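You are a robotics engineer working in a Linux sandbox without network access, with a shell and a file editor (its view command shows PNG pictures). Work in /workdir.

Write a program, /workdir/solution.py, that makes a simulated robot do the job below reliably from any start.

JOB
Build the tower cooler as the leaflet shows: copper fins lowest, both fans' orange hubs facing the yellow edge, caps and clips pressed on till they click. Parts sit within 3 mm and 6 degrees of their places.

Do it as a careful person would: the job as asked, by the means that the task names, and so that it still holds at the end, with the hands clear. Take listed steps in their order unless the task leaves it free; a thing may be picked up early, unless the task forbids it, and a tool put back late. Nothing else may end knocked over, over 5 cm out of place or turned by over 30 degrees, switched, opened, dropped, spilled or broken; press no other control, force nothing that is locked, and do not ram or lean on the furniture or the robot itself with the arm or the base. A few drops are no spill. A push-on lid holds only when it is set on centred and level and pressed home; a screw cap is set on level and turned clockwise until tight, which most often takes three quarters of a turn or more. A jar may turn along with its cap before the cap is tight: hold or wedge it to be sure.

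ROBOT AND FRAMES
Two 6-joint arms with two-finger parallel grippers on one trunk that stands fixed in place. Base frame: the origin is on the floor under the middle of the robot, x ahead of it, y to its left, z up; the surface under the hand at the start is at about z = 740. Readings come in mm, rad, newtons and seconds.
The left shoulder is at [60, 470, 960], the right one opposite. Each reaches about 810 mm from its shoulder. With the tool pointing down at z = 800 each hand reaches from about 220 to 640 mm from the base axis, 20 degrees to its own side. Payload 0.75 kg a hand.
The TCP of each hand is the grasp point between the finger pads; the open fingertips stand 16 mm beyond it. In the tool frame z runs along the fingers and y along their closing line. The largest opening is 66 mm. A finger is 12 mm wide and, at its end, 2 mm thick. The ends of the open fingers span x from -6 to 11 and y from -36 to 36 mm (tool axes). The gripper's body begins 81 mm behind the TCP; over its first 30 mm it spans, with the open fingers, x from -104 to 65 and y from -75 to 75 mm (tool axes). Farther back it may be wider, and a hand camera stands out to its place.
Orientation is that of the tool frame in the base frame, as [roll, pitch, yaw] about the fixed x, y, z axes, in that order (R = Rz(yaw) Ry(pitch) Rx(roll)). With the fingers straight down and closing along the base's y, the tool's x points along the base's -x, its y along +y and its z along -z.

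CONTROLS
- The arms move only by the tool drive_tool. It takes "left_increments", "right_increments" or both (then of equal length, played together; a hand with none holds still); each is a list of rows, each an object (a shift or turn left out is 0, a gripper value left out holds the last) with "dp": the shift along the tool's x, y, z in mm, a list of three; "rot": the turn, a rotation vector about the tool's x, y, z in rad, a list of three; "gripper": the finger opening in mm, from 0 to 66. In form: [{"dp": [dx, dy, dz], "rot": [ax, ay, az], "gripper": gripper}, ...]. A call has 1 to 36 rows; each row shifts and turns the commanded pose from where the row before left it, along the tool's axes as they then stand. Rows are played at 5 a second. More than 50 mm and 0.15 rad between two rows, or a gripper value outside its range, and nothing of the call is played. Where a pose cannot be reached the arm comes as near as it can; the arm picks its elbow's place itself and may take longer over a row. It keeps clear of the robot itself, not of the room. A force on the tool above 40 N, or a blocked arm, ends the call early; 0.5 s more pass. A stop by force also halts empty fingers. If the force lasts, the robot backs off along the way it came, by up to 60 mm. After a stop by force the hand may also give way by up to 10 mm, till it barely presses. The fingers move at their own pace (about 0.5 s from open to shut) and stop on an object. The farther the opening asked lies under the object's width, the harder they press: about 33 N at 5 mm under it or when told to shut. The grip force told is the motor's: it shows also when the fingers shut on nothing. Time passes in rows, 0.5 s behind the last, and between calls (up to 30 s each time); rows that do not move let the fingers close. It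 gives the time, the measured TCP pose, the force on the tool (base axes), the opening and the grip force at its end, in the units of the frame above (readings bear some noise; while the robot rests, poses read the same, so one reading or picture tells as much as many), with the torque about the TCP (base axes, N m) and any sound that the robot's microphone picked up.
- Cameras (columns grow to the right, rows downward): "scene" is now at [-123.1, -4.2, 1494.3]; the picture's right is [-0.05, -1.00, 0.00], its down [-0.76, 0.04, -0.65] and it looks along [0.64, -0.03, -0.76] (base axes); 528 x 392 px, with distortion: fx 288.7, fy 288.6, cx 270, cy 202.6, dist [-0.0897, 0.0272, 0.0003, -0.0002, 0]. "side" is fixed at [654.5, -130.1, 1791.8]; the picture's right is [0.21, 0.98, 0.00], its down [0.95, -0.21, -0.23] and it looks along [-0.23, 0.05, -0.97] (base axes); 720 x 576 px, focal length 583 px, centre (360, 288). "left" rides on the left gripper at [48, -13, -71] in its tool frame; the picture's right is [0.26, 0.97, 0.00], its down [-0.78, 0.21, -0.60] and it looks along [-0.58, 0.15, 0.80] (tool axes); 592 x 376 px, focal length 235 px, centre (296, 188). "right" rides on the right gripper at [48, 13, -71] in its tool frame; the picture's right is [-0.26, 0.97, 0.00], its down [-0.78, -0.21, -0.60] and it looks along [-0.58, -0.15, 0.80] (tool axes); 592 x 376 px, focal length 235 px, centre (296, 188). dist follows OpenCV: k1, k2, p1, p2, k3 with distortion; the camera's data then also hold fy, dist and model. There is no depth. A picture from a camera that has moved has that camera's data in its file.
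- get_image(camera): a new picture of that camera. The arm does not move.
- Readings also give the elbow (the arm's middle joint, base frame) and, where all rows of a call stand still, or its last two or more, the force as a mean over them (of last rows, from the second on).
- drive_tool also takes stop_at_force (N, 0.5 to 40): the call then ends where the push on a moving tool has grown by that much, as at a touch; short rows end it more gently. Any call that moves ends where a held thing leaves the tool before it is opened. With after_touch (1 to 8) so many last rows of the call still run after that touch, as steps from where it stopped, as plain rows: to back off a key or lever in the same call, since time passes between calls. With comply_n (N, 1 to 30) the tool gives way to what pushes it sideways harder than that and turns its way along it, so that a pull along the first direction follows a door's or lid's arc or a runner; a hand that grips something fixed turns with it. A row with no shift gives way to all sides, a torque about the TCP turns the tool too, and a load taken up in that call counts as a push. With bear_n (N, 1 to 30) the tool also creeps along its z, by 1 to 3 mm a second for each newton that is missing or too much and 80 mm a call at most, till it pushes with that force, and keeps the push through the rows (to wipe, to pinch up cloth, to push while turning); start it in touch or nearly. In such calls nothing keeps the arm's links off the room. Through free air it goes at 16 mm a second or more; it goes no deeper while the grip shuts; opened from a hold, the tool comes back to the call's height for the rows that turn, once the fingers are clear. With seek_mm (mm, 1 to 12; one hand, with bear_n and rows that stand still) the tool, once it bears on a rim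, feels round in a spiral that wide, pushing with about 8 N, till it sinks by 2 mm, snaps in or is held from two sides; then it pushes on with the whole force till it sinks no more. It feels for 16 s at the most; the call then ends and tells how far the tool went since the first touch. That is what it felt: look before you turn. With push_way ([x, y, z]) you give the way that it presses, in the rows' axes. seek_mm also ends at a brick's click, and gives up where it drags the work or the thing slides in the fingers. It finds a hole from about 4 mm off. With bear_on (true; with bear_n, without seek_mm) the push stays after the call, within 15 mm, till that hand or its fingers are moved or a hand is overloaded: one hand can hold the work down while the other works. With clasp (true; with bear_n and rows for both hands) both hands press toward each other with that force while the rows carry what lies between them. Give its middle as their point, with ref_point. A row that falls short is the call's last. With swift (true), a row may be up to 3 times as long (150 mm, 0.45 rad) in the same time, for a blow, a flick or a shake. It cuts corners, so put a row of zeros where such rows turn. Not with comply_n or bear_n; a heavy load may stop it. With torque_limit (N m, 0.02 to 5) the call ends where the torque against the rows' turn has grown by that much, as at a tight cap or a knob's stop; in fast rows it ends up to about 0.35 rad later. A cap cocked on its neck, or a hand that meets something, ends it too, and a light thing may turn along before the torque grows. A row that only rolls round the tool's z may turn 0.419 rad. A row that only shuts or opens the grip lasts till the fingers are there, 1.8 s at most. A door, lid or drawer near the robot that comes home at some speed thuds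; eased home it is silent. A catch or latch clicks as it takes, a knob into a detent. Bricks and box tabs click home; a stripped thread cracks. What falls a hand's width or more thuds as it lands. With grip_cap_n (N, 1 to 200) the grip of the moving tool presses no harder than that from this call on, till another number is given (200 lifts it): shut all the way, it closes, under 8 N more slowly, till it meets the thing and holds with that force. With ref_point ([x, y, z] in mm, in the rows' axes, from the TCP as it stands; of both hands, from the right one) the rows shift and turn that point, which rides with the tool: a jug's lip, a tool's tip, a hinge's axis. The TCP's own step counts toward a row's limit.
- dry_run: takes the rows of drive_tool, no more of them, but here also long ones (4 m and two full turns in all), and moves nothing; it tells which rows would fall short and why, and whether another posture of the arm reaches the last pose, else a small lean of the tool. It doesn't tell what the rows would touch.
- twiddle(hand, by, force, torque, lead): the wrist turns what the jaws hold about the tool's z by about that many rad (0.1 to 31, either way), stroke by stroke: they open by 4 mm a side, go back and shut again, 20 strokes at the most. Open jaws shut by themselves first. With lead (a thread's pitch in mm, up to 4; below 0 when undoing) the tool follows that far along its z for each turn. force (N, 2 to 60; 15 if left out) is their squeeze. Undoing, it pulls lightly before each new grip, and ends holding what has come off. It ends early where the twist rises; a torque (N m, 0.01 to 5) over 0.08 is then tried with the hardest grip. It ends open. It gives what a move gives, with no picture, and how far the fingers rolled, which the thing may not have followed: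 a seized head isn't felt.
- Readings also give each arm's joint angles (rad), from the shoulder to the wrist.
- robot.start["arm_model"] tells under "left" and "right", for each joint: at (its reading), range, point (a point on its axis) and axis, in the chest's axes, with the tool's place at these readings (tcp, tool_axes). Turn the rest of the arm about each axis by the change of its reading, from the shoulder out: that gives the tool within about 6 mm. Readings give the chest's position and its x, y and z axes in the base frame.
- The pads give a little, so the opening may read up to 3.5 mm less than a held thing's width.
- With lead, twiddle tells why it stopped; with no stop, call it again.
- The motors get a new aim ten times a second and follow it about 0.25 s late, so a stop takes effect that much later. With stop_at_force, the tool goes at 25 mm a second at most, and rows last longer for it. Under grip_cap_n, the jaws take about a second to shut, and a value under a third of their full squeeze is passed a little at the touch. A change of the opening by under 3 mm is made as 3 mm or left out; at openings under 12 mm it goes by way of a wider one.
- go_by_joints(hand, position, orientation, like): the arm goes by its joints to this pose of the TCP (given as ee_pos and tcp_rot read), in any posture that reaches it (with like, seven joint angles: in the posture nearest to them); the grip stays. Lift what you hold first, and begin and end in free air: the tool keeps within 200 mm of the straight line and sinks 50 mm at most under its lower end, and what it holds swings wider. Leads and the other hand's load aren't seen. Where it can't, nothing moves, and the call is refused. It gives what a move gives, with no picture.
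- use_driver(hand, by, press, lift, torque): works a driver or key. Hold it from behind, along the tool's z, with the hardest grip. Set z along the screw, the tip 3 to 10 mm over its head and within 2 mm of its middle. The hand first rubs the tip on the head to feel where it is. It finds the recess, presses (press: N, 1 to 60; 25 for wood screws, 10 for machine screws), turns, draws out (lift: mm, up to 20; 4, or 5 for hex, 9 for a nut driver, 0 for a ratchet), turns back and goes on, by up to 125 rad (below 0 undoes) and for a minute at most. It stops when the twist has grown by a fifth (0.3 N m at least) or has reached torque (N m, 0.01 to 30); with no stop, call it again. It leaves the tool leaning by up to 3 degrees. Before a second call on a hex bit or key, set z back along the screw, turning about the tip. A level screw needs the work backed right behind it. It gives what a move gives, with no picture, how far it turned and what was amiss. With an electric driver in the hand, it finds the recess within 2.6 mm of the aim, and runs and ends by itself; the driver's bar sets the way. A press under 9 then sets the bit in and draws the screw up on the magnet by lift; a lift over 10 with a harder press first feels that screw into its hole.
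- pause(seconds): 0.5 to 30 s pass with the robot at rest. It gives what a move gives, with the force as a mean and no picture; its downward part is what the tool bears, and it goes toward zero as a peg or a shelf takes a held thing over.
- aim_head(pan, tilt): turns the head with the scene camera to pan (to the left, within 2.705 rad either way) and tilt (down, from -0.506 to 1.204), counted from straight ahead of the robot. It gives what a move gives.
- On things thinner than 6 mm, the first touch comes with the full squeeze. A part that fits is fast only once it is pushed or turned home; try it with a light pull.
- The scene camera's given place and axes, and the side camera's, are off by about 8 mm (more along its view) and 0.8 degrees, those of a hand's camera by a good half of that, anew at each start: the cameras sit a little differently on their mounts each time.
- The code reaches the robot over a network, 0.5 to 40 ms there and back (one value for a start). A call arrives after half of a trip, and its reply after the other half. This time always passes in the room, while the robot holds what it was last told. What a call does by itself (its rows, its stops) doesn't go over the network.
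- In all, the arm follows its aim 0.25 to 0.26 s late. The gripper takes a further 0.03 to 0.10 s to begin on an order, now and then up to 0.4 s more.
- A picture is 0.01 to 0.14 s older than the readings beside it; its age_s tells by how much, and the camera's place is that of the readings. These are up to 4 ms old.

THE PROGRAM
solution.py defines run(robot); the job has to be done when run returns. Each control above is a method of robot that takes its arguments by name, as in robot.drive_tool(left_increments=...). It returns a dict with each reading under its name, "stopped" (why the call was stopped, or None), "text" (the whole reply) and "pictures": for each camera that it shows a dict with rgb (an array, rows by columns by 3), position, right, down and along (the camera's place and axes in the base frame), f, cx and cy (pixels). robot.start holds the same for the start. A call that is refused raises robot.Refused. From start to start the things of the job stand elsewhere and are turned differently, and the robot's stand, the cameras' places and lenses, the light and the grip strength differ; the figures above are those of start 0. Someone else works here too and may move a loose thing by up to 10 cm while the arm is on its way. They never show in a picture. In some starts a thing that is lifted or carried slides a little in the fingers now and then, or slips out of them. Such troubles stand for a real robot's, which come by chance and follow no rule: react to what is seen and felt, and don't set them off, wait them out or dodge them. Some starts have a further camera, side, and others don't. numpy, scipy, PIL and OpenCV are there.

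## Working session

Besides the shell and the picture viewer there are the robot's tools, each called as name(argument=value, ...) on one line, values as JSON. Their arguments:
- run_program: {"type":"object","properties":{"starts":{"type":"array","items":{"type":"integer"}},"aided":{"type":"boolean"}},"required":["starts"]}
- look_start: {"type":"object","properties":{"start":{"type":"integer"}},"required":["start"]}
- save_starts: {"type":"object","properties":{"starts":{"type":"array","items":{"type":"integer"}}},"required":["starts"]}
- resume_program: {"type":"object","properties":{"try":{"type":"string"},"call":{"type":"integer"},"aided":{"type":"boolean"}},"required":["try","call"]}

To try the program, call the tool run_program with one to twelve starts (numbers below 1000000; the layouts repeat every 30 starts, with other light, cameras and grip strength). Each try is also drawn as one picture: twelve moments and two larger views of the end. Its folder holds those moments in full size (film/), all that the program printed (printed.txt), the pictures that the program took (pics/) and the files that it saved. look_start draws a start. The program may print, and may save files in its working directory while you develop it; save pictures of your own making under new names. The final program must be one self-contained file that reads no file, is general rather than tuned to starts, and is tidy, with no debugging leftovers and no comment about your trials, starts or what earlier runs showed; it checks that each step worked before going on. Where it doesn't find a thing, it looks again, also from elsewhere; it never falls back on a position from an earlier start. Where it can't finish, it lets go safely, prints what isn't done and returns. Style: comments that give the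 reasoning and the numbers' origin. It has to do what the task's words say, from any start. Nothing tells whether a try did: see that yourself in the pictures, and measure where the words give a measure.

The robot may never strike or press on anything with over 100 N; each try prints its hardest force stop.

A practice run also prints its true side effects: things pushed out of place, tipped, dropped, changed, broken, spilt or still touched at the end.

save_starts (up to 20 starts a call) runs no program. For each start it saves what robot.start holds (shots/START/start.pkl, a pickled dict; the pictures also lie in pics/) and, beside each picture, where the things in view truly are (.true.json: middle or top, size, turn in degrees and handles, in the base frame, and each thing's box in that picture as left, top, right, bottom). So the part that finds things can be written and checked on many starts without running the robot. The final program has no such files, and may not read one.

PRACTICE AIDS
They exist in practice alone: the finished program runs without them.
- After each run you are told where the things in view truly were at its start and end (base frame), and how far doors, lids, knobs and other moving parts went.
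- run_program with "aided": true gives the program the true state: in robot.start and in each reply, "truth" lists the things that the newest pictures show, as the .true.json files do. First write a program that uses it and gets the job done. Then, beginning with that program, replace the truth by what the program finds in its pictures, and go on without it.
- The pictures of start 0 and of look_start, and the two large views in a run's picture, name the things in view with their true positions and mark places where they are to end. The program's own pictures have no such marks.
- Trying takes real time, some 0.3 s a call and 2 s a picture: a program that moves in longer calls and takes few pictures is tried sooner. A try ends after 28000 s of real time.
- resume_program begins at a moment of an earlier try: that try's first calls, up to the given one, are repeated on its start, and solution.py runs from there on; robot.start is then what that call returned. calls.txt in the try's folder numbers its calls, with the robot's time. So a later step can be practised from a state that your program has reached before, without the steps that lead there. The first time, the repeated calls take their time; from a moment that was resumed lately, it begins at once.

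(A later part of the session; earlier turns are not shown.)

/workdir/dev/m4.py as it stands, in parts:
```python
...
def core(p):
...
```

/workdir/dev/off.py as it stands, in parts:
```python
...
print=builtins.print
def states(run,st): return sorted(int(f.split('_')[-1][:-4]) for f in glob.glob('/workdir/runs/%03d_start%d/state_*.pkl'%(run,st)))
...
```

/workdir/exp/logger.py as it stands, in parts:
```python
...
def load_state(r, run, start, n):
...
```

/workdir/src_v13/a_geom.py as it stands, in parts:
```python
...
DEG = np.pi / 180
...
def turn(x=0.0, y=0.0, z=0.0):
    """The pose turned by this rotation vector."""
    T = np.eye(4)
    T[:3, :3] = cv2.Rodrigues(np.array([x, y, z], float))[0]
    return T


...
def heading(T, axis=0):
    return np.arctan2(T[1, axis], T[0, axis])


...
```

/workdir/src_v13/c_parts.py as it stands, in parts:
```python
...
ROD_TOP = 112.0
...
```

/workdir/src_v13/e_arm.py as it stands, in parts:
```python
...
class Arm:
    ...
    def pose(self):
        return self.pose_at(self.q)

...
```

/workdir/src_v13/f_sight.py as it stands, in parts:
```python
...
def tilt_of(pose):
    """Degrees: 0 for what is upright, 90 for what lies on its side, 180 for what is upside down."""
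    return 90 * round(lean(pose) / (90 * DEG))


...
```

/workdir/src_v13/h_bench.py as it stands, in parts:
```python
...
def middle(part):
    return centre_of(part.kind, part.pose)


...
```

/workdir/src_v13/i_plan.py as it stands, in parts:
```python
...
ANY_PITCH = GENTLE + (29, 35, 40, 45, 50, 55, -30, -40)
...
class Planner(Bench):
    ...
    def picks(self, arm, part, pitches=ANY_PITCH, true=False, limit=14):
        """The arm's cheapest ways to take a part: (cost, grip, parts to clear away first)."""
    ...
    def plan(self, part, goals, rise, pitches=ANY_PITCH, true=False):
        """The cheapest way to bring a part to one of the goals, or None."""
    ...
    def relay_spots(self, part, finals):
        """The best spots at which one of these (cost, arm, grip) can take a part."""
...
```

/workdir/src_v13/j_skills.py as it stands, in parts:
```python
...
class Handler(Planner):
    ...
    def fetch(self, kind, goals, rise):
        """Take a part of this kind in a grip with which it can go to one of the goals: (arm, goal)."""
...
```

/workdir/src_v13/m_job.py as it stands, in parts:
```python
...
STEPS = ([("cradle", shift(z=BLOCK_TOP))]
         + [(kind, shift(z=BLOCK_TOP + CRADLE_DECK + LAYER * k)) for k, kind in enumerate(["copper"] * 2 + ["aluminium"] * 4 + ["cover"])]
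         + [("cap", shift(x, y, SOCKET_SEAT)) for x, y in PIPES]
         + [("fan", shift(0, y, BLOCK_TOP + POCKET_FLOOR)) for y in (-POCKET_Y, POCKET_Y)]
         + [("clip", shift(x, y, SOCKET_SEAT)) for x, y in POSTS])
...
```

```bash
cd /workdir && diff -r src_v12 src | cut -c1-200 | head -150
```

```text
diff -r src_v12/i_plan.py src/i_plan.py
324c324
<         drawbacks = norm(places[:, :2] - part.pose[:2, 3], axis=1) / 50 + np.maximum(self.brink - places[:, 0], 0) / 5
---
>         drawbacks = norm(places[:, :2] - part.pose[:2, 3], axis=1) / 50 + np.maximum(self.brink - places[:, 0], 0) / 2
diff -r src_v12/j_skills.py src/j_skills.py
66a67
>             twisted = grip.skew and part.flat and arm.opening > grip.hold.width and self.twist(arm, part, grip)
68c69
<             raise self.missed(part, "missed")
---
>             raise Trouble("the %s had to be turned" % part.kind) if twisted else self.missed(part, "missed")
70a72,83
> 
>     def twist(self, arm, part, grip):
>         """Turn a part that has jammed askew as far as the fingers were to turn it, so that the next
>         grip can be square; whether there was room for that."""
>         frame = part.pose @ grip.hold.frame
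>         spin = frame @ turn(z=grip.skew) @ inv(frame)
>         room = arm.reaches(spin @ arm.pose) and self.in_the_way(spin @ arm.pose, grip.opening, part) == []
>         if room:
>             arm.move(spin @ arm.pose, pace=8, free=False)
>             arm.relax()
>             part.lay(spin @ part.pose, True, part.rest)
>         return room
diff -r src_v12/m_job.py src/m_job.py
41,43c41,44
<             part, arm.load = arm.load, None
<             if part is not None:
<                 arm.set_grip(0)
---
>             if arm.load is not None:
>                 for _ in range(2):      # the robot ends the first call at once if it only then finds the part gone
>                     with contextlib.suppress(Trouble):
>                         arm.set_grip(0)
45d45
<                     arm.load = part
46a47
>                 part, arm.load = arm.load, None
55a57,64
>     def ways_down(self, arm):
>         """How the load can be set on the mat: as nearly upright as the grip allows, or at last just as it hangs.
>         If it has slid up the fingers, their tips meet the mat for it."""
>         kind = arm.load.kind
>         rests = [on_mat(kind, tilt) for tilt in (0, 10, 90, 100, 180)] + [pointing_down(0.0) @ arm.grasp]
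>         rests = [shift(z=TABLE - arm.lowest(rest @ inv(arm.grasp))) @ rest for rest in rests]
>         return [rest for rest in rests[:-1] if corners_of(kind, rest)[:, 2].min() < TABLE + 5] + rests[-1:]
> 
57,58c66
<         """Set down what is still in hand, as nearly upright as the grip allows, and if possible not
<         where a lost part may have got to."""
---
>         """Set down what is still in hand, if possible not where a lost part may have got to."""
60,68c68,74
<         for arm in self.arms:
<             for reserved in (unsure, NOWHERE):
<                 for tilt in (0, 10, 90, 100, 180):
<                     if arm.load is not None:
<                         spots = self.handy_spots(arm.load, on_mat(arm.load.kind, tilt), reserved, arm)
<                         _, goal = self.best_goal(arm, arm.grasp, arm.hold.width, spots, 25)
<                         if goal is not None:
<                             self.put(arm, goal)
<             if arm.load is not None:
---
>         for arm in [arm for arm in self.arms if arm.load is not None]:
>             for reserved, rest in itertools.product((unsure, NOWHERE), self.ways_down(arm)):
>                 _, goal = self.best_goal(arm, arm.grasp, arm.hold.width, self.handy_spots(arm.load, rest, reserved, arm), 25)
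>                 if goal is not None:
>                     self.put(arm, goal)
>                     break
>             else:
```

```bash
cd /workdir && sed -n 200,367p src/j_skills.py | cut -c1-200
```

```text
    def nudge(self, part):
        """Push a part at the edge of reach so that it comes nearer or turns to where it can be gripped;
        whether there was a way."""
        way = self.push_into_reach(part)
        if way is not None and not self.clear(way):
            self.push_along(way)
            if not self.measure(self.view(way.arm, middle(part), 230) or self.look(way.arm), part, 25, range(-30, 31, 6)):
                raise self.lose(part)
        return way is not None

    def roll_up(self, way):
        """A fan that lies flat, or a cradle that lies upside down, is too wide for the fingers.  So one of them
        bears on its top, which lets the other press on its side, and they roll it over its far edge.  Neither
        slides if the two forces are about equal."""
        arm, part, (edge, hands) = way.arm, way.part, way.grip
        print("   roll up", arm.side, edge[:3, 3], heading(edge) / DEG, hands[0][:3, 2], round(way.cost))
        edge = inv(part.pose) @ edge
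        self.other(arm).park()
        arm.travel(arm.drawn_in(shift(z=50) @ part.pose @ edge @ hands[0]), grip=WIDEST)
        self.measure(self.look(arm), part, 10, (-4, 0, 4))
        edge = part.pose @ edge
        part.failed.append(edge @ hands[0])
        for aside, height in ((3, 20), (3, 6), (-2, 2), (0, -3)):
            arm.move(edge @ shift(0, aside, height) @ hands[0], pace=10 if height > 5 else 4, free=height > 5)
        try:
            arm.move(arm.pose, press=13)
            arm.set_grip(58, grip_cap_n=13)
            print("   rolled", arm.opening, arm.reply[arm.side + "_force"], arm.reply[arm.side + "_grasp_force"])
            for stage in (hands[1:2], hands[2:len(ROLL)]):
                arm.move(*(edge @ T for T in stage), press=13)
                print("   rolled", arm.opening, arm.reply[arm.side + "_force"], arm.reply[arm.side + "_grasp_force"], (arm.pose - edge @ stage[-1])[:3, 3])
                if arm.opening < 59:
                    raise Trouble("the fingers slid off the %s" % part.kind)
            arm.move(*(edge @ T for T in hands[len(ROLL):]), pace=6, press=7)
            print("   tipped", (arm.pose - edge @ hands[-1])[:3, 3])
        finally:
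            self.lose(part)
            arm.relax()
            arm.set_grip(WIDEST, grip_cap_n=200)
        arm.move(shift(z=8) @ arm.pose, arm.drawn_in(shift(z=8) @ arm.pose @ shift(z=-50)), pace=10)

    def set_right(self, part):
        """One step toward making a part that fell awkwardly lie so that it can be gripped; whether there was one."""
        flat = part.kind in ("fan", "cradle") and np.ptp(corners_of(part.kind, part.pose)[:, 2]) < 40 and middle(part)[2] < TABLE + 35
        roll = flat and self.best_roll(part, part.pose, self.room([part]))
        way = roll or (flat and self.push_to_roll(part))
        around = [p for p in self.loose if p is not part and not p.awkward and norm(middle(p) - middle(part)) < 150]
        if flat and not way and around:     # make room, beginning with the tallest and nearest
            self.set_aside(min(around, key=lambda p: norm(middle(p) - middle(part) - 100 * UP)), footprint(part.kind, part.pose, 110))
            return True
        way = way or self.best_shove(part)
        if way is not None and not self.clear(way):
            if roll:
                self.roll_up(way)
            else:
                self.shove(way)
        return way is not None

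    def turn_cap(self, cap):
        """Give a cap a quarter turn toward upright: take it with the hand leaning one way, and set it
        down with the hand leaning the other way.  It rocks the last 10 degrees by itself."""
        rest = shift(z=1) @ on_mat("cap", tilt_of(cap.pose) - 80)
        hemmed_in = not cap.flat and -4 < self.leeway[cells(middle(cap))] < 16      # too near a prop for leaning fingers
        if hemmed_in or not self.move_part(cap, lambda: self.handy_spots(cap, rest), STEEP):
            self.relay(cap, [(cost, self.arms[1], grip) for cost, grip in grips(cap, STEEP[:1], False) if not grip.hold.cost])

    def fetch(self, kind, goals, rise):
        """Take a part of this kind in a grip with which it can go to one of the goals: (arm, goal)."""
        for _ in range(10):
            parts = [part for part in self.loose if part.kind == kind and not part.awkward]
            if not parts:
                raise Failure("no %s can be found that lies fit for a grip" % kind)
            parts.sort(key=lambda part: norm(part.pose[:3, 3] - self.core.pose[:3, 3]))
            upright = [part for part in parts if tilt_of(part.pose) == 0]
            ways = [way for way in (self.plan(part, goals, rise, GENTLE, True) for part in upright) if way]
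            if ways:
                way = min(ways, key=lambda way: way.cost + 80 * len(self.lying_on(way.part)))
                if not self.clear(way):
                    self.pick(way.arm, way.part, way.grip)
                    return way.arm, way.goal
            elif upright:
                self.relay(upright[0], [(cost + self.best_goal(arm, grip.held, grip.hold.width, goals, rise)[0], arm, grip)
                                        for cost, grip in grips(upright[0], GENTLE, True) if not grip.skew for arm in self.arms])
            elif kind == "cap":
                self.turn_cap(parts[0])
            else:
                taken = self.fetch_lying_clip(parts, goals, rise)
                if taken:
                    return taken
        raise Trouble("no way to take the %s" % kind)

    # ---- turning a clip upright between the two hands
    def fetch_lying_clip(self, clips, goals, rise):
        """Returns (arm, goal), or None after a step that only prepares the way."""
        def last_leg(taker):
            options = [(abs(pitch) + self.best_goal(taker, grip.held, OVER_BAR.width, goals, rise)[0], grip)
                       for pitch in GENTLE for grip in (Grip(OVER_BAR, flip, pitch * DEG) for flip in (0, np.pi))]
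            return sorted((option for option in options if option[0] < np.inf), key=lambda option: option[0])[:3]

        onward = {giver: last_leg(self.other(giver)) for giver in self.arms}
        givers = [giver for giver in self.arms if onward[giver]]
        ways = [Way(cost + onward[giver][0][0] + 80 * len(self.lying_on(clip)), clip, giver, grip, None, blockers)
                for giver in givers for clip in clips for cost, grip, blockers in self.picks(giver, clip, GENTLE, True)]
        for way in sorted(ways, key=lambda way: way.cost)[:8]:
            _, pose, grip = self.meeting(way.arm, way.grip.held, onward[way.arm])
            if pose is not None:
                if self.clear(way):
                    return None
                self.pick(way.arm, way.part, way.grip)
                self.hand_over(way.arm, pose, grip)
                taker = self.other(way.arm)
                return taker, self.best_goal(taker, grip.held, OVER_BAR.width, goals, rise)[1]
        return self.relay(clips[0], [(cost + onward[giver][0][0], giver, grip) for giver in givers
                                     for cost, grip in grips(clips[0], GENTLE, True) if not grip.skew and grip.hold.cost < 6])

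    def meeting(self, giver, held, options):
        """Where the other hand can take the clip over with one of these (cost, grip): (cost, the clip's pose, grip)."""
        taker, best = self.other(giver), (np.inf, None, None)
        giving = carry(inv(held), hand_points(22))
        for cost, grip in options:
            if cKDTree(giving).query(carry(grip.tool, hand_points(grip.opening)))[0].min() < 9:
                continue
            # The giver's fingers should not stand between the taker's camera and the socket.
            cost += 10 * (carry(grip.held @ inv(held), TIP)[0] > 0)
            for yaw, roll, _ in lattice(np.arange(0, 360, 20), (35, 45, 55), 0):
                axes = turn(z=yaw * DEG) @ turn(y=roll * DEG)
                # Each hand keeps to its own side.
                if (axes @ (inv(held) - grip.tool))[1, 2] * np.sign(giver.shoulder[1]) < -1.1:
                    for place in lattice((330, 380, 430), (-80, 0, 80), TABLE + 210):
                        pose = shift(*place) @ axes
                        T, U = pose @ inv(held), pose @ grip.tool
                        if giver.reaches(T, 25) and taker.reaches(U, 25):
                            total = cost + posture_cost(giver, T) + posture_cost(taker, U) + abs(roll - 45) / 5 + abs(place[1]) / 40
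                            best = min(best, (total, pose, grip), key=lambda item: item[0])
        return best

    def hand_over(self, giver, pose, grip):
        """One hand holds the clip out, turned by half a right angle, and the other takes it from
        the side that is to be its top."""
        taker, clip = self.other(giver), giver.load
        print("   meeting", giver.side, pose[:3, 3], heading(pose) / DEG, lean(pose) / DEG)
        giver.travel(pose @ inv(giver.grasp))
        self.regard_load(giver)
        pose = giver.pose @ giver.grasp
        # From afar the taker sees both ends of the bar.  The giver's fingers keep it square about its x.
        taker.travel(pose @ grip.tool @ shift(22, 0, -85), grip=grip.opening)
        for spread, slides in (((4, 4, 3, 0.008, 0.025, 0.06), (0, -6, 6)), ((1.5, 0.4, 0.5, 0.003, 0.01, 0.02), (0,))):
            picture = taker.look()
            fit = max((picture.fit(SHAPES["clip"], pose @ shift(y=slide), spread, (10, 6, 4, 2.5, 1.5), [(finger_shape(giver.opening), giver.pose)], pose)
                       for slide in slides), key=lambda fit: fit.share)
            print("   sees", round(fit.share, 2), round(fit.seen), offset(pose, fit.pose) * (1, 1, 1, 57, 57, 57))
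            if fit.share > 0.45:
                pose = fit.pose
            taker.move(pose @ grip.tool @ shift(z=-20), pace=15)
        T = pose @ grip.tool
        for back in (12, 7, 3, 0):
            taker.move(T @ shift(z=-back), pace=8)
        miss = offset(T, taker.pose)
        taker.set_grip(0)
        print("   took", miss * (1, 1, 1, 57, 57, 57), taker.opening)
        if not -4 < taker.opening - grip.hold.width < 2:
            taker.set_grip(grip.opening)
            raise Trouble("the handover missed")
        taker.take(clip, grip, shift(-miss[0], 0, -miss[2]) @ grip.held)
        self.let_go(giver, 12)
        giver.move(giver.pose @ shift(z=-60), pace=15)
        giver.park()
        self.regard_load(taker)
```

```bash
cd /workdir && sed -n 100,351p src/i_plan.py | cut -c1-200
```

```text
def half_size(kind, pose):
    """A level frame on the mat under a part's middle, and the part's half length and half width in it."""
    frame = shift(*centre_of(kind, pose)[:2], TABLE) @ turn(z=heading(pose, level_axis(pose)))
    return frame, np.abs(carry(inv(frame), corners_of(kind, pose))).max(0) * (1, 1, 0)


def pushed(kind, pose, point, stroke):
    """Where a part ends if a point of it is pushed along.  The friction under it is taken to act
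    on a ring at the mean distance of its underside from its middle."""
    frame, half = half_size(kind, pose)
    centre, spread, move = frame[:3, 3], half @ half / 3.5, np.eye(4)
    for _ in range(8):
        pivot = carry(move, centre)
        lever = np.cross(UP, carry(move, point) - pivot)
        spin = lever @ stroke / 8 / (spread + lever @ lever)
        move = shift(*pivot + stroke / 8 - spin * lever) @ turn(z=spin) @ shift(*-pivot) @ move
    return move @ pose


def lies_on(upper, lower):
    """Whether lifting one part would disturb another.  Between two that only touch, a small
    or a higher one counts as the upper."""
    def rank(part):
        return part.kind in ("cap", "clip"), middle(part)[2]

    if "core" in (upper.kind, lower.kind) or norm(upper.pose[:3, 3] - lower.pose[:3, 3]) > 130 or rank(upper) <= rank(lower):
        return False
    points = carry(upper.pose, SHAPES[upper.kind].edges[:, :3])
    return any(SHAPES[lower.kind].depth(carry(inv(lower.pose), points - rise * UP)).max() > 0 for rise in (4, 10, 20))


class Planner(Bench):
    def in_the_way(self, T, opening, but=None, margin=2.0, under=()):
        """The parts that the hand would touch on coming down to pose T; None if it would touch the bench
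        or (beyond doubt, on a grid this coarse) a prop, or if its body would come low over things that are not known."""
        points, body = carry(T, hand_points(opening)), carry(T, HAND_BODY)
        unknown = ~self.mat[cells(body[body[:, 2] < TABLE + 26])]
        if (points[:, 2].min() < TABLE - 1.5 or self.leeway_of(points) < margin - 5
                or body[:, 2].min() < TABLE + 9 or unknown.sum() > 0.1 * len(unknown)):
            return None
        touched = []
        for part in self.standing(but):
            near = points[(norm(points[:, :2] - part.pose[:2, 3], axis=1) < 95) & (points[:, 2] < CRUISE)]
            near = np.vstack([near + rise * UP for rise in (0, 5, 12)])
            if len(near) and self.shape_of(part).depth(carry(inv(part.pose), near)).max() > (1.0 if part in under else -margin):
                touched.append(part)
        return touched

    def lying_on(self, part):
        return [p for p in self.loose if p is not part and lies_on(p, part)]

    def picks(self, arm, part, pitches=ANY_PITCH, true=False, limit=14):
        """The arm's cheapest ways to take a part: (cost, grip, parts to clear away first)."""
        found, shape = [], self.shape_of(part)
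        if norm(part.pose[:2, 3] - arm.shoulder[:2]) > REACH + HAND:
            return found
        under = [p for p in self.loose if p is not part and lies_on(part, p)] + [self.core] * int(part.pose[2, 3] > TABLE + 20)
        for cost, grip in grips(part, pitches, true):
            T = part.pose @ grip.tool
            if (not can_work(arm, T, 25) or shape.depth(carry(grip.tool, hand_points(grip.opening))).max() > -1.0
                    or (part is self.core and not clears_rods(grip.tool, grip.opening))):
                continue
            blockers = self.in_the_way(T, grip.opening, part, under=under)
            if blockers is not None and not set(blockers) & {self.core, *under}:
                failures = sum(norm(offset(tool, grip.tool) * (1, 1, 1, 20, 20, 20)) < 8 for tool in part.failed)
                crowding = max(10 - self.leeway_of(carry(T, finger_points(grip.opening))), 0)
                found.append((cost + posture_cost(arm, T) + 80 * len(blockers) + 25 * failures + 8 * crowding, grip, blockers))
                limit -= not (blockers or crowding)
                if not limit:
                    break
        return sorted(found, key=lambda pick: pick[0])

    def best_goal(self, arm, held, width, goals, rise, part=None, bound=np.inf):
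        """Of the goals (cost, pose), cheapest first, the best for a part held this way: (cost, pose)."""
        best, tool = (bound, None), inv(held)
        for cost, goal in goals:
            T = goal @ tool
            if cost >= best[0]:
                break
            if T[2, 2] < -0.55 and can_work(arm, T, rise) and cost + posture_cost(arm, T) < best[0]:
                if self.in_the_way(T, width + 6, part, 0.3) == []:
                    best = cost + posture_cost(arm, T), goal
        return best

    def plan(self, part, goals, rise, pitches=ANY_PITCH, true=False):
        """The cheapest way to bring a part to one of the goals, or None."""
        best, way = np.inf, None
        for arm in self.arms:
            for cost, grip, blockers in self.picks(arm, part, pitches, true, 40 if true else 14):
                more, goal = self.best_goal(arm, grip.held, grip.hold.width, goals, rise, part, best - cost)
                if goal is not None:
                    best, way = cost + more, Way(cost + more, part, arm, grip, goal, blockers)
        return way

    def brushed(self, arm, part, start, end, in_hole=False):
        """The other parts that the shut hand would touch while it pushes a part; None if it cannot make that push."""
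        if not (can_work(arm, start, 25) and arm.reaches(end, 3)):
            return None
        touched = set()
        for share in (0, 1, 0.5, 0.25, 0.75):
            near = self.in_the_way(start + share * (end - start), 0, part if share or in_hole else None)
            if near is None or part in near or self.core in near:
                return None
            touched.update(near)
        return list(touched)

    def best_push(self, arm, part, cost_at, height=2.0):
        """The push, this high above the mat, that lowers cost_at(the part's pose) most; or None.  The fingertips' lower
        corner goes beside the part, behind a clip's bar, or into a hole.  In place of a grip, this way has the hand's two poses."""
        frame, half = half_size(part.kind, part.pose)
        inward, room = unit((arm.shoulder - frame[:3, 3]) * (1, 1, 0)), self.room([part])
        contacts = [(carry(frame, (normal + along * np.cross(UP, normal)) * half + height * UP), -frame[:3, :3] @ normal, (9, 15))
                    for normal in np.array([(1, 0, 0), (0, 1, 0), (-1, 0, 0), (0, -1, 0)]) for along in (-0.8, 0, 0.8)]
        if part.kind == "clip":
            contacts += [(carry(part.pose, (0, y, 19)) * (1, 1, 0) + (TABLE + 5) * UP, inward, (15, 19)) for y in (-36, -26, -16, 16, 26, 36)]
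        elif part.kind not in ("fan", "cap") and not part.awkward:
            deck = CRADLE_DECK if part.kind == "cradle" else PLATE
            contacts += [(carry(part.pose, (x, y, deck - 3.5)), inward, (0,)) for x, y in PIPES + POSTS]
        best = Way(cost_at(part.pose) - 4, *[None] * 5)
        for (point, way, backs), stroke in itertools.product(contacts, (70, 50, 30, 15)):
            pose = pushed(part.kind, part.pose, point, stroke * way)
            cost = cost_at(pose) if room[cells(corners_of(part.kind, pose))].min() > 3 else np.inf
            for back, pitch in itertools.product(backs, np.array((0, 29, 35, 40, 44, 48)) * DEG):
                T = pointing_down(np.arctan2(-inward[1], -inward[0]), pitch) @ shift(*-TIP - (TIP_HALF_WIDTH, 0, 0))
                start, end = shift(*point - back * way) @ T, shift(*point + stroke * way) @ T
                near = self.brushed(arm, part, start, end, not back) if cost < best.cost and (back or pitch) else None
                if near is not None:
                    more = sum(40 if other.kind == "fan" else 5 for other in near)      # a fan falls easily
                    best = min(best, Way(cost + more, part, arm, (start, end), pose, near), key=lambda option: option.cost)
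        return best if best.part and corners_of(part.kind, part.pose)[:, 2].min() < TABLE + 4 else None

    def push_into_reach(self, part):
        """The push that does most to bring a grip within reach, or None."""
        arm, tools = self.nearest_arm(middle(part)), [Grip(hold, flip, 45 * DEG).tool for hold in holds(part) for flip in (0, np.pi)]
        return self.best_push(arm, part, lambda pose: min(arm.stretch(pose @ tool) for tool in tools) + norm(centre_of(part.kind, pose) - arm.shoulder) / 2)

    def push_clear(self, part):
        """The push that does most to get a part away from the others, and nearer if it is far; or None."""
        room = self.room([part])

        def cost_at(pose):
            far = min(norm(pose[:2, 3] - arm.shoulder[:2]) for arm in self.arms) - 560
            return max(far, 0) / 3 - 3 * min(room[cells(corners_of(part.kind, pose))].min(), 25)

        return min(filter(None, (self.best_push(arm, part, cost_at) for arm in self.arms)), key=lambda way: way.cost, default=None)

    def best_roll(self, part, pose, room):
        """The best way to roll a part that lies flat at this pose up onto an edge, or None.  In place of
        a grip, it has the frame of that edge and the hand's poses in it."""
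        (frame, half), top = half_size(part.kind, pose), corners_of(part.kind, pose)[:, 2].max()
        thickness, ways = 25 if part.kind == "fan" else 22, []
        for quarter, flip, pitch, arm in itertools.product(range(4), (0, np.pi), (0, 12, 24, 35, -15), self.arms):
            width, length = np.roll(half[:2], quarter)
            edge = shift(z=top - thickness - TABLE) @ frame @ turn(z=quarter * np.pi / 2) @ shift(y=-length)
            # One fingertip goes 8 mm down the side, and the other as far across the top as it can.
            hand = shift(0, -31.5, TIP_HALF_WIDTH * abs(np.sin(pitch * DEG))) @ pointing_down(flip, pitch * DEG) @ shift(*-TIP)
            hands = [turn(x=angle) @ shift(0, 2 * length, thickness - 8) @ turn(x=-7.3 * DEG - max(angle - ROLL[-1], 0)) @ hand
                     for angle in (*ROLL, *TIP_UP)]
            poses = [edge @ T for T in hands]
            if (can_work(arm, poses[0], 35) and all(arm.reaches(T, 10) for T in poses)
                    and np.abs(np.diff([arm.joints_for(T) for T in poses], axis=0)).max() < 0.6):
                near = [self.in_the_way(T, WIDEST, part) for T in poses]
                landing = room[cells(carry(edge, lattice(np.linspace(-width, width, 5), (-10, -20, -32), 0)))].min()
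                if None not in near and self.core not in sum(near, []) and landing > 0:
                    near, failures = list(set(sum(near, []))), sum(norm(offset(T, poses[0])) < 15 for T in part.failed)
                    cost = abs(pitch) + length + max(posture_cost(arm, T) for T in poses) + 80 * len(near) + 25 * failures
                    ways.append(Way(cost, part, arm, (edge, hands), None, near))
        return min(ways, key=lambda way: way.cost, default=None)

    def push_to_roll(self, part):
        """The push that does most to bring a part that lies flat to where it can be rolled, or None.
        That takes some room, and a place within 480 mm of a shoulder."""
        room, stretch = self.room([part]), np.min([norm((BENCH - arm.shoulder)[:, :2], axis=1) for arm in self.arms], axis=0)
        drawbacks = np.maximum(stretch - 480, 0) + np.maximum(330 - BENCH[:, 0], 0) + 3 * np.maximum(85 - room.ravel(), 0)

        def cost_at(pose):
            roll = self.best_roll(part, pose, room)
            return roll.cost if roll else 300 + (drawbacks + norm((BENCH - centre_of(part.kind, pose))[:, :2], axis=1) / 2).min()

        return min(filter(None, (self.best_push(arm, part, cost_at, 15) for arm in self.arms)), key=lambda way: way.cost, default=None)

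    def best_shove(self, part):
        """The best push that knocks a part over the right way or off what it leans on, or None.
        Its grip is as with best_push."""
        points, room, ways = carry(part.pose, SHAPES[part.kind].edges[:, :3]), self.room([part]), []
        top, face = points[:, 2].max() - 7, part.pose[:3, {"fan": 1, "clip": 0}.get(part.kind, 2)]
        # Near its top is best, but there the tower may be in the way.
        for height, angle in itertools.product((top, min(top, middle(part)[2])), np.arange(0, 360, 30) * DEG):
            way, layer = np.array([np.cos(angle), np.sin(angle), 0]), points[np.abs(points[:, 2] - height) < 7]
            before, after = (np.array([self.tower.depth(carry(inv(self.core.pose), P)).max(), -self.leeway_of(P)]) for P in (points, points + 25 * way))
            if (after > np.maximum(before, 0) + 3).any():       # it would be jammed against the tower, or shift a prop
                continue
            stroke = 30 - ((layer - layer.mean(0)) @ way).min()
            point = np.r_[layer.mean(0)[:2], height] + (30 - stroke) * way
            # A cradle has to fall onto its underside.
            falls = -face @ way if part.kind == "cradle" and face[2] > -0.5 else abs(face @ way)
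            there = middle(part) + 60 * way
            cost = (4 * (top - height) - 200 * falls - 2 * min(room[cells(there)], 70) + 4 * max(self.brink - there[0], 0)
                    + min(norm((there - arm.shoulder)[:2]) for arm in self.arms) / 3)
            for arm, pitch, yaw in itertools.product(self.arms, np.array((0, 20, 35, 45, -25)) * DEG, (0, -1.3, 1.3)):
                T = pointing_down(np.arctan2(*(point - arm.shoulder)[1::-1]) + yaw, pitch) @ shift(*-TIP)
                start, end = shift(*point - 16 * way) @ T, shift(*point + stroke * way) @ T
                near = self.brushed(arm, part, start, end)
                if near is not None:
                    failures = sum(norm((T - start)[:3, 3]) < 20 for T in part.failed)
                    ways.append(Way(cost + 30 * abs(pitch) + 10 * abs(yaw) + 80 * (len(near) + failures), part, arm, (start, end),
                                    shift(*40 * way) @ part.pose, near))
        return min(ways, key=lambda way: way.cost, default=None)

    # ---- room on the mat
    def room(self, but=(), reserved=NOWHERE):
        """For each cell, the distance to the nearest thing, if the parts in `but` were gone."""
        bare = self.mat.copy()
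        for part in but:
            bare |= footprint(part.kind, part.pose, 12 if part.kind in ("fan", "core") else 8) & ~self.props
        for part in self.standing():
            if part not in but:
                bare &= ~footprint(part.kind, part.pose, 12 if part.kind in ("fan", "core") else 0)
        return depth_in(bare & ~reserved)

    def spots(self, part, rest, reserved=NOWHERE):
        """All (cost, pose) at which a part can rest on bare mat; it is better with room around it, near by, and off the brink."""
        outline, room, found = ground_points(part.kind, rest), self.room(reserved=reserved), []
        places = lattice(np.arange(270, 620, 10), np.arange(-450, 300, 10), 0)
        drawbacks = norm(places[:, :2] - part.pose[:2, 3], axis=1) / 50 + np.maximum(self.brink - places[:, 0], 0) / 2
        for yaw in np.arange(0, 360, 20) * DEG:
            spare, pose = room[cells(places[:, None] + carry(turn(z=yaw), outline))].min(1), turn(z=yaw) @ rest
            costs = 2 * np.maximum(22 - spare, 0) + drawbacks
            found += [(cost, shift(*place) @ pose) for cost, place in zip(costs[spare >= 8], places[spare >= 8])]
        return found

    def handy_spots(self, part, rest, reserved=NOWHERE, arm=None):
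        """The best of those spots that an upright hand (the right one, if none is named) reaches easily."""
        shoulder = (arm or self.arms[1]).shoulder[:2]
        spots = [(cost + max(norm(pose[:2, 3] - shoulder) - 500, 0) / 3, pose) for cost, pose in self.spots(part, rest, reserved)]
        return sorted(spots, key=lambda spot: spot[0])[:900]

    def relay_spots(self, part, finals):
        """The best spots at which one of these (cost, arm, grip) can take a part."""
        spots = self.spots(part, on_mat(part.kind, tilt_of(part.pose)))
        poses = np.array([pose for _, pose in spots]).reshape(-1, 4, 4)
        first = self.nearest_arm(part.pose[:3, 3])
        base = np.maximum(norm(poses[:, :2, 3] - first.shoulder[:2], axis=1) - 540, 0) / 3 + [cost for cost, _ in spots]
        options, goals = [], {}
        for cost, arm, grip in finals:
            stretch = norm((poses @ grip.tool @ (0, 0, -HAND, 1))[:, :3] - arm.shoulder, axis=1)
            options += [(cost + base[k] + max(stretch[k] - REACH + 40, 0) / 2, k, arm, grip) for k in np.flatnonzero(stretch < REACH - 15)]
        for cost, k, arm, grip in sorted(options, key=lambda option: option[0])[:3000]:
            T = poses[k] @ grip.tool
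            if len(goals) < 300 and k not in goals and arm.reaches(T, 20) and self.in_the_way(T, grip.opening, part, 5) == []:
                goals[k] = cost + posture_cost(arm, T), poses[k]
        return sorted(goals.values(), key=lambda goal: goal[0])
```

```bash
cd /workdir && cat dev/off.py | head -50; grep -c "push along clip" runs/06[3568]_*/debug.txt | grep -v ":0" | head -30; grep -n "brink" src/*.py | cut -c1-220
```

```text
"""offline helpers: from off import *"""
import sys,os,glob,time,pickle,traceback,builtins
os.chdir('/tmp')
for f in sorted(glob.glob('/workdir/src/[a-y]_*.py'))+['/workdir/exp/logger.py']: exec(compile(open(f).read(),f,'exec'))
print=builtins.print
def states(run,st): return sorted(int(f.split('_')[-1][:-4]) for f in glob.glob('/workdir/runs/%03d_start%d/state_*.pkl'%(run,st)))
def matpic(b,name='/workdir/v/mat.png',extra=()):
    im=np.dstack([b.mat*90,b.mat*130,b.mat*60]).astype(np.uint8)
    for p in b.standing(): im[footprint(p.kind,p.pose)]=(255,255,255) if p.kind!='core' else (0,140,255)
    for pts in extra: im[cells(pts)]=(0,0,255)
    im=im.transpose(1,0,2)[::-1,::-1]
    cv2.imwrite(name,cv2.resize(im,None,fx=CELL*0.9,fy=CELL*0.9,interpolation=cv2.INTER_NEAREST))
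def getpic(run,st,n,b):
    """the Picture of call n, with the arm's state set"""
    L=pickle.load(open('/workdir/runs/%03d_start%d/log.pkl'%(run,st),'rb')); e=L[n-1]; side=e['kw']['camera']; arm=b.arms[side=='right']
    d=dict(e['out']['pictures'][side]); d['rgb']=cv2.imdecode(np.frombuffer(d['rgb'],np.uint8),1)
    arm.opening=next(f['out'][side+'_gripper_width'] for f in L[n-1::-1] if side+'_gripper_width' in f['out'])
    class R:
        def get_image(s,camera): return {'pictures':{side:d}}
    arm.robot=R(); return arm,arm.look(),e['out'].get('truth')
def overlay(pic,items,k=2):
    im=cv2.resize(np.ascontiguousarray(pic.rgb[:,:,::-1]),None,fx=k,fy=k,interpolation=cv2.INTER_CUBIC)
    for (shape,pose),col in zip(items,[(0,255,255),(0,255,0),(255,0,255),(255,255,0)]*3):
        e=pic.edges_of(shape,pose,whole=True)
        for p in (pic.project(carry(pose,e[:,:3]))+0.5)*k: cv2.circle(im,(int(p[0]),int(p[1])),1,col,-1)
    return im
runs/065_start82/debug.txt:3
src/h_bench.py:137:    def brink(self):
src/i_plan.py:297:            cost = (4 * (top - height) - 200 * falls - 2 * min(room[cells(there)], 70) + 4 * max(self.brink - there[0], 0)
src/i_plan.py:321:        """All (cost, pose) at which a part can rest on bare mat; it is better with room around it, near by, and off the brink."""
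src/i_plan.py:324:        drawbacks = norm(places[:, :2] - part.pose[:2, 3], axis=1) / 50 + np.maximum(self.brink - places[:, 0], 0) / 2
src/k_site.py:41:        least, brink = min(9, room[cells(core.pose[:3, 3] + outline)].min()), self.brink
src/k_site.py:46:            cost = site_cost(self.arms, np.array([x, y]), heading(core.pose)) + max(brink - x, 0)
src/l_fitting.py:16:        lever, safe = np.c_[np.eye(3), np.cross(np.eye(3), point)][:2], max((T @ arm.grasp)[0, 3] - self.brink, 0)
```

```bash
cd /workdir && sed -n 1,100p src/i_plan.py | cut -c1-200
```

```text
# ======================================================================================
# Planning: which hand takes a part, and how.  An upright tool is best.  Swinging the tips
# outward (pitch) gains up to 150 mm of reach; a grip askew turns the part as the fingers shut.
# ======================================================================================
TIP_HALF_WIDTH = 5.0
GENTLE = (0, 8, 15, 22, -10, -20)                       # degrees of pitch for putting a part on
ANY_PITCH = GENTLE + (29, 35, 40, 45, 50, 55, -30, -40)
STEEP = (45, 40, -40)                                   # the most that keeps the hand's body off the mat
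ROLL = np.arange(0, 64, 9) * DEG                        # so far the hand turns with a part that it rolls up,
TIP_UP = np.array([73, 83, 93]) * DEG                   # and then it only draws the part's top along
Way = collections.namedtuple("Way", "cost part arm grip goal blockers")


class Hold:
    """A place to pinch a part: a frame with the fingertips at its origin, the closing line along
    y and the hand along z.  Only a `true` hold is good enough for putting the part on."""

    def __init__(self, frame, width, cost=0.0, skews=(0,), true=False, spare=14.0, beyond=0.0, circular=False):
        self.frame, self.width, self.cost, self.skews, self.true = frame, width, cost, skews, true
        self.spare = spare          # how much wider the fingers open
        self.beyond = beyond        # how far pitched tips pass the place
        self.circular = circular    # whether every skew is as good as none


OVER_BAR = Hold(shift(z=17.5) @ turn(z=90 * DEG), 10, true=True)      # a clip from above


def holds(part):
    askew, lying = (0, 12, -12, 24, -24, 34, -34), turn(y=-90 * DEG)
    if part.kind == "core":     # low down, or a pull would tip it: the copper block, a tab, a pair of rods or one rod
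        found = [Hold(shift(x, 0, z), 39, abs(x) / 3, spare=16) for x, z in ((0, 23), (12, 22), (-12, 22), (22, 21), (-22, 21), (30, 21), (-30, 21))]
        found += [Hold(shift(x, 0, 17.5), 23.6, 20, spare=16) for x in (-53, 53)]
        found += [Hold(shift(0, y, 36) @ turn(z=90 * DEG), 40, 20, spare=10, beyond=5) for y in (-12, 12)]
        return found + [Hold(shift(x, y, 34) @ turn(z=np.arctan2(y, x) + a * DEG), 6, 25, spare=9, beyond=5)
                        for x, y in PIPES + POSTS for a in (-70, -50, -25, 0, 25, 50, 70)]
    if part.kind == "fan":
        return [Hold(shift(x, 0, 72), 25, abs(x), askew + (46, -46), x == 0, 20) for x in (0, 15, -15, 28, -28)]
    if part.kind == "cap":      # one on its side may lie against something, so it can be taken off its middle or by its ends
        return {0: [Hold(shift(z=4), 12, 0, range(-90, 90, 15), True, circular=True)],
                90: [Hold(shift(4.8, 0, 6) @ lying, 12, beyond=1.5)]
                + [Hold(shift(4.8, 0, z) @ lying, 12, 12, spare=8) for z in (2.5, 9.5)]
                + [Hold(shift(4.8, y, 6) @ lying @ turn(z=90 * DEG), 12.3, 20, spare=8) for y in (-3, 3)],
                180: [Hold(shift(z=8.3) @ turn(y=np.pi), 12, 0, range(0, 360, 20), circular=True)]}[tilt_of(part.pose)]
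    if part.kind == "clip":
        if tilt_of(part.pose) == 0:
            return [OVER_BAR]
        across = lying @ turn(z=90 * DEG)       # the bar beside the socket, the bar with the socket, or the socket
        return ([Hold(shift(3, y, 19.35) @ across, 9.3, 5 + abs(abs(y) - 33), askew + (46, -46), True) for y in (-33, 33, -27, 27, -39, 39, -21, 21)]
                + [Hold(shift(3, 0, 12) @ across, 24, 0, askew[:3]), Hold(shift(3, 0, 6) @ lying, 12, 25, askew[:5]),
                   Hold(shift(2, 0, 2) @ lying, 12, 35, askew[:5])])
    floor = POCKET_FLOOR if part.kind == "cradle" else 0.0
    found = [Hold(shift(x, 0, floor + 2), 44.1, abs(x), askew, abs(x) < 20) for x in (0, 12, -12, 27, -27)]
    if part.kind == "cradle":   # or one of its walls
        found += [Hold(shift(0, y, floor + 3), 3, 45, askew + (46, -46)) for y in (-49.5, 49.5)]
        found += [Hold(shift(x, y, floor + 3) @ turn(z=90 * DEG), 3.6, 55, askew[:3]) for x in (-42.3, 42.3) for y in (-35, 35)]
    return found


class Grip:
    """A hold with a turn of the hand.  `tool` is the hand's pose in the part's frame as the
    fingers shut, and `held` the part's pose in the tool frame afterwards."""

    def __init__(self, hold, flip, pitch=0.0, skew=0.0):
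        self.hold, self.pitch, self.skew = hold, pitch, 0.0 if hold.circular else skew
        frame = hold.frame @ shift(hold.beyond * np.sign(pitch) * np.cos(flip), 0, TIP_HALF_WIDTH * abs(np.sin(pitch)))
        self.tool = frame @ pointing_down(flip + skew, pitch) @ shift(*-TIP)
        self.held = inv(frame @ pointing_down(flip, pitch) @ shift(*-TIP))
        self.opening = min(WIDEST, hold.width / np.cos(self.skew) + 2 * TIP_HALF_WIDTH * abs(np.tan(self.skew)) + hold.spare)


def grips(part, pitches, true):
    """(cost, grip), cheapest first."""
    options = [(hold.cost + abs(pitch) * (1 + (pitch < 0) / 4) + 1.5 * abs(skew) * (not hold.circular), hold, flip, pitch, skew)
               for hold in holds(part) if hold.true or not true
               for skew in hold.skews if hold.circular or not true or abs(skew) <= 12
               for flip in (0, np.pi) for pitch in pitches]
    options.sort(key=lambda option: option[0])
    return ((cost, Grip(hold, flip, pitch * DEG, skew * DEG)) for cost, hold, flip, pitch, skew in options)


def posture_cost(arm, T):
    """A stretched arm or a wrist near its stops leaves little room for corrections."""
    q = arm.joints_for(T)
    return max(0.0, arm.stretch(T) - REACH + 25) / 3 + 2 * abs(q[5]) + 10 * max(0.0, abs(q[5]) - 2.3) + 3 * abs(q[3])


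def can_work(arm, T, rise):
    """Whether the hand gets to a pose and straight up from it."""
    return arm.reaches(T, 6) and arm.reaches(shift(z=rise) @ T, 4) and abs(arm.joints_for(T)[5] - arm.joints_for(shift(z=rise) @ T)[5]) < 1


def ground_points(kind, pose):
    """Points about 12 mm apart under a part that lies square to the axes."""
    corners = corners_of(kind, pose)
    return lattice(*(np.linspace(a, b, int((b - a) / 12) + 2) for a, b in zip(corners.min(0)[:2], corners.max(0)[:2])), 0)


def half_size(kind, pose):
```

```bash
cd /workdir && sed -n 130,145p src/h_bench.py | cut -c1-200; cat > dev/q1.py <<'EOF'
import sys; sys.path.insert(0,'/workdir/dev')
from off import *
import off
for st,n in ((141,15),(115,15),(153,14)):
    print(st, states(69,st))
    b=load_state(None,69,st,n)
    clips=[p for p in b.loose if p.kind=='clip']
    print(' brink',b.brink,[ (np.round(middle(c)),round(heading(c.pose)/DEG),tilt_of(c.pose)) for c in clips])
    def spy_relay(part,finals):
        finals = sorted((final for final in finals if final[0] < np.inf), key=lambda final: final[0])
        print('  relay finals',len(finals))
        for count in (10,60):
            few = [final for arm in b.arms for final in [f for f in finals if f[1] is arm][:count]]
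            t=time.time(); g=b.relay_spots(part,few)
            P=np.array([p[:2,3] for _,p in g]).reshape(-1,2); H=sorted(set(round(heading(p,1)/DEG) for _,p in g))
            print('  count',count,'goals',len(g),P.min(0) if len(g) else '',P.max(0) if len(g) else '',H,round(time.time()-t,1))
            w=b.plan(part,g,25,ANY_PITCH); print('  way',w and (w.arm.side,w.cost,w.goal[:3,3]))
            print('  picks',[(a.side,len(b.picks(a,part))) for a in b.arms])
        raise SystemExit
    b.relay=spy_relay
    goals=[(0,b.core.pose@s) for s in seats('clip')] if 'seats' in dir(off) else None
    import inspect
    try:
        src=inspect.getsource(type(b).step) if hasattr(type(b),'step') else None
    except Exception as e: src=None
    break
EOF
python dev/q1.py 2>&1 | head; sed -n 1,122p src/m_job.py | cut -c1-180
```

```text
    def leeway_of(self, points):
        """How far these points keep from the props.  The flat ones are 8 mm high, and a grip may be 2 mm too high."""
        low = points[points[:, 2] < TABLE + 6]
        return map_coordinates(self.leeway, (low - BENCH[0]).T[1::-1] / CELL, order=1, mode="nearest").min(initial=99)

    @property
    def brink(self):
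        """The x beyond which nothing bounces off the bench if it is dropped: 130 mm behind the mat's front edge."""
        return BENCH[0, 0] + CELL * np.argmax(self.mat.mean(0) > 0.3) + 130

    def look(self, arm):
        picture = arm.look()
        self.note_mat(picture)
        return picture

141 [50, 291, 326, 350, 371, 395, 419, 456, 481, 508, 532, 557, 581, 614, 650, 696, 1568]
Traceback (most recent call last):
  File "/workdir/dev/q1.py", line 6, in <module>
    b=load_state(None,69,st,n)
  File "/workdir/exp/logger.py", line 30, in load_state
    d = pickle.load(open(glob.glob('/workdir/runs/%03d_start%d/state_%d.pkl' % (run, start, n))[0], 'rb'))
                         ~~~~~~~~~~~~~~~~~~~~~~~~~~~~~~~~~~~~~~~~~~~~~~~~~~~~~~~~~~~~~~~~~~~~~~^^^
IndexError: list index out of range


# ======================================================================================
# The job.  These are the leaflet's steps, each with its seat on the core.
# ======================================================================================
STEPS = ([("cradle", shift(z=BLOCK_TOP))]
         + [(kind, shift(z=BLOCK_TOP + CRADLE_DECK + LAYER * k)) for k, kind in enumerate(["copper"] * 2 + ["aluminium"] * 4 + ["cover"])]
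         + [("cap", shift(x, y, SOCKET_SEAT)) for x, y in PIPES]
         + [("fan", shift(0, y, BLOCK_TOP + POCKET_FLOOR)) for y in (-POCKET_Y, POCKET_Y)]
         + [("clip", shift(x, y, SOCKET_SEAT)) for x, y in POSTS])


class Builder(Fitter):
    def fit_part(self, kind, seat):
        """Fetch a part, put it on, and check it.  Only then does it count as part of the tower."""
        turns = {"fan": (0,), "cap": range(0, 360, 15)}.get(kind, (0, 180))     # those that make no difference
        arm, goal = self.fetch(kind, [(0, self.core.pose @ seat @ turn(z=a * DEG)) for a in turns], ROD_TOP - seat[2, 3] + 22)
        part, seat, felt = arm.load, inv(self.core.pose) @ goal, True
        try:
            {"cap": self.snap_on, "clip": self.snap_on, "fan": self.slot}.get(kind, self.thread)(arm, seat)
        except Trouble:
            if arm.holds_on() or norm((arm.pose @ arm.grasp - self.core.pose @ seat)[:2, 3]) > 40:
                raise
            felt = False        # it slipped out over the tower, and may have fallen into place
        part.pose = self.core.pose @ seat
        self.lost.append(part)
        self.let_go(arm, 8)
        on = (kind in ("cap", "clip") and arm.clicked) or self.is_on(arm, part, seat, felt)
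        self.lost.remove(part)
        if on and kind in ("cap", "clip") and not self.snaps_home(arm, kind, seat):
            self.loose.append(part)     # it is taken off and looked at afresh
            self.set_aside(part, NOWHERE)
            self.lose(part)
            raise Trouble("the %s does not click" % kind)
        if on:
            self.add_to_tower(kind, seat)

    def withdraw(self):
        """After trouble: note what has slipped away, and draw empty hands back."""
        for arm in self.arms:
            if arm.load is not None:
                for _ in range(2):      # the robot ends the first call at once if it only then finds the part gone
                    with contextlib.suppress(Trouble):
                        arm.set_grip(0)
                if arm.holds_on():
                    continue
                part, arm.load = arm.load, None
                part.pose = arm.pose @ arm.grasp
                self.lost.append(part)
            elif arm.grip == 0 and arm.opening > 1:
                arm.set_grip(min(WIDEST, arm.opening + 10))
            if norm((arm.pose - self.other(arm).pose)[:3, 3]) < 150:
                arm.move(arm.drawn_in(arm.pose @ shift(z=-60)), pace=15)
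            elif arm.lowest(arm.pose) < CRUISE - 10:
                arm.move(arm.raised(arm.pose), pace=15)

    def ways_down(self, arm):
        """How the load can be set on the mat: as nearly upright as the grip allows, or at last just as it hangs.
        If it has slid up the fingers, their tips meet the mat for it."""
        kind = arm.load.kind
        rests = [on_mat(kind, tilt) for tilt in (0, 10, 90, 100, 180)] + [pointing_down(0.0) @ arm.grasp]
        rests = [shift(z=TABLE - arm.lowest(rest @ inv(arm.grasp))) @ rest for rest in rests]
        return [rest for rest in rests[:-1] if corners_of(kind, rest)[:, 2].min() < TABLE + 5] + rests[-1:]

    def unload(self):
        """Set down what is still in hand, if possible not where a lost part may have got to."""
        unsure = sum((footprint(part.kind, part.pose, 100) for part in self.lost), NOWHERE)
        for arm in [arm for arm in self.arms if arm.load is not None]:
            for reserved, rest in itertools.product((unsure, NOWHERE), self.ways_down(arm)):
                _, goal = self.best_goal(arm, arm.grasp, arm.hold.width, self.handy_spots(arm.load, rest, reserved, arm), 25)
                if goal is not None:
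                    self.put(arm, goal)
                    break
            else:
                raise Failure("there is no room to set the %s down" % arm.load.kind)

    def recover(self, kind):
        """Get back to a state in which the hands are empty, and the parts' places are known and fit for a grip.
        Trouble with a part that can wait is left for later: it may be easier once others are gone."""
        self.withdraw()
        self.unload()
        for _ in range(15):
            for part in sorted(self.lost, key=lambda part: part is not self.core):
                if self.find_again(part, everywhere=part.kind in ("core", kind)):
                    self.lost.remove(part)
                    self.sited &= part is not self.core
                elif part is self.core:
                    raise Failure("the core cannot be found")
            if not any(self.set_right(part) for part in self.loose if part.awkward):
                return
        raise Failure("a part has fallen and cannot be set right")

    def build(self):
        self.survey()
        for number, (kind, seat) in enumerate(STEPS):
            self.do_step(number, kind, seat)

    def do_step(self, number, kind, seat):
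        for attempt in range(30):
            try:
                if attempt or self.lost:
                    self.recover(kind)
                if not self.sited:
                    self.site_core()
                if len(self.built) == number:
                    self.fit_part(kind, seat)
                if len(self.built) > number:
                    return
            except Trouble as trouble:
                print("Once more, as %s." % trouble)
        raise Failure("the %s could not be put on" % kind)

    def stand_back(self):
        """Set down whatever is in hand, and fold the arms clear of the work."""
        for _ in range(4):
            with contextlib.suppress(Trouble):
                self.withdraw()
                self.unload()
                for arm in self.arms:
                    arm.park()
                return
        raise Failure("the hands cannot be drawn clear")
```

```bash
cd /workdir && cat > dev/q1.py <<'EOF'
import sys; sys.path.insert(0,'/workdir/dev')
from off import *
class Stop(Exception): pass
for st,n in ((141,696),(115,751),(153,729)):
    b=load_state(None,69,st,n)
    clips=[p for p in b.loose if p.kind=='clip']
    print(st,' brink',b.brink,[ (np.round(middle(c)),round(heading(c.pose,1)/DEG),tilt_of(c.pose)) for c in clips])
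    def spy_relay(part,finals):
        finals = sorted((final for final in finals if final[0] < np.inf), key=lambda final: final[0])
        print('  relay finals',len(finals),[(a.side,sum(f[1] is a for f in finals)) for a in b.arms])
        for count in (10,60):
            few = [final for arm in b.arms for final in [f for f in finals if f[1] is arm][:count]]
            t=time.time(); g=b.relay_spots(part,few)
            P=np.array([p[:2,3] for _,p in g]).reshape(-1,2); H=sorted(set(round(heading(p,1)/DEG) for _,p in g))
            print('  count',count,'goals',len(g),P.min(0) if len(g) else '',P.max(0) if len(g) else '',H,round(time.time()-t,1))
            w=b.plan(part,g,25,ANY_PITCH); print('  way',w and (w.arm.side,w.cost,w.goal[:3,3]))
            print('  picks',[(a.side,len(b.picks(a,part))) for a in b.arms])
        raise Stop
    b.relay=spy_relay
    kind,seat=STEPS[len(b.built)]
    try: b.fetch(kind,[(0, b.core.pose @ seat @ turn(z=a * DEG)) for a in (0,180)], ROD_TOP - seat[2, 3] + 22)
    except Stop: pass
EOF
python dev/q1.py 2>&1 | cut -c1-220 | head -40
```

```text
141  brink 380.0 [(array([ 592., -395.,  747.]), -76, 90)]
  relay finals 24 [('left', 24), ('right', 0)]
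  count 10 goals 300 [360. -10.] [500. 130.] [-170, -150, -130, -110, -90, -70, -50, -30, 90, 110, 130, 150, 170] 1.0
  way None
  picks [('left', 0), ('right', 14)]
  count 60 goals 300 [370. -40.] [500. 130.] [-170, -150, -130, -110, -90, -70, -50, -30, 90, 110, 130, 150, 170] 1.2
  way None
  picks [('left', 0), ('right', 14)]
115  brink 384.0 [(array([ 531., -210.,  746.]), 90, 90)]
  relay finals 24 [('left', 24), ('right', 0)]
  count 10 goals 300 [360.   0.] [500. 120.] [-170, -150, -130, -110, -90, -70, -50, -30, 70, 90, 110, 130, 150, 170] 1.0
  way None
  picks [('left', 0), ('right', 14)]
  count 60 goals 300 [360. -20.] [500. 120.] [-170, -150, -130, -110, -90, -70, -50, -30, 70, 90, 110, 130, 150, 170] 1.2
  way None
  picks [('left', 0), ('right', 14)]
153  brink 380.0 [(array([ 562., -256.,  747.]), 79, 90), (array([ 306., -381.,  747.]), 78, 90)]
  relay finals 24 [('left', 24), ('right', 0)]
  count 10 goals 300 [350.   0.] [510. 130.] [-170, -150, -130, -110, -90, -70, -50, -10, 70, 90, 110, 130, 150, 170] 1.1
  way None
  picks [('left', 0), ('right', 14)]
  count 60 goals 300 [350. -30.] [510. 110.] [-170, -150, -130, -110, -90, -70, -50, 70, 90, 110, 130, 150, 170] 1.4
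  way None
  picks [('left', 0), ('right', 14)]
```

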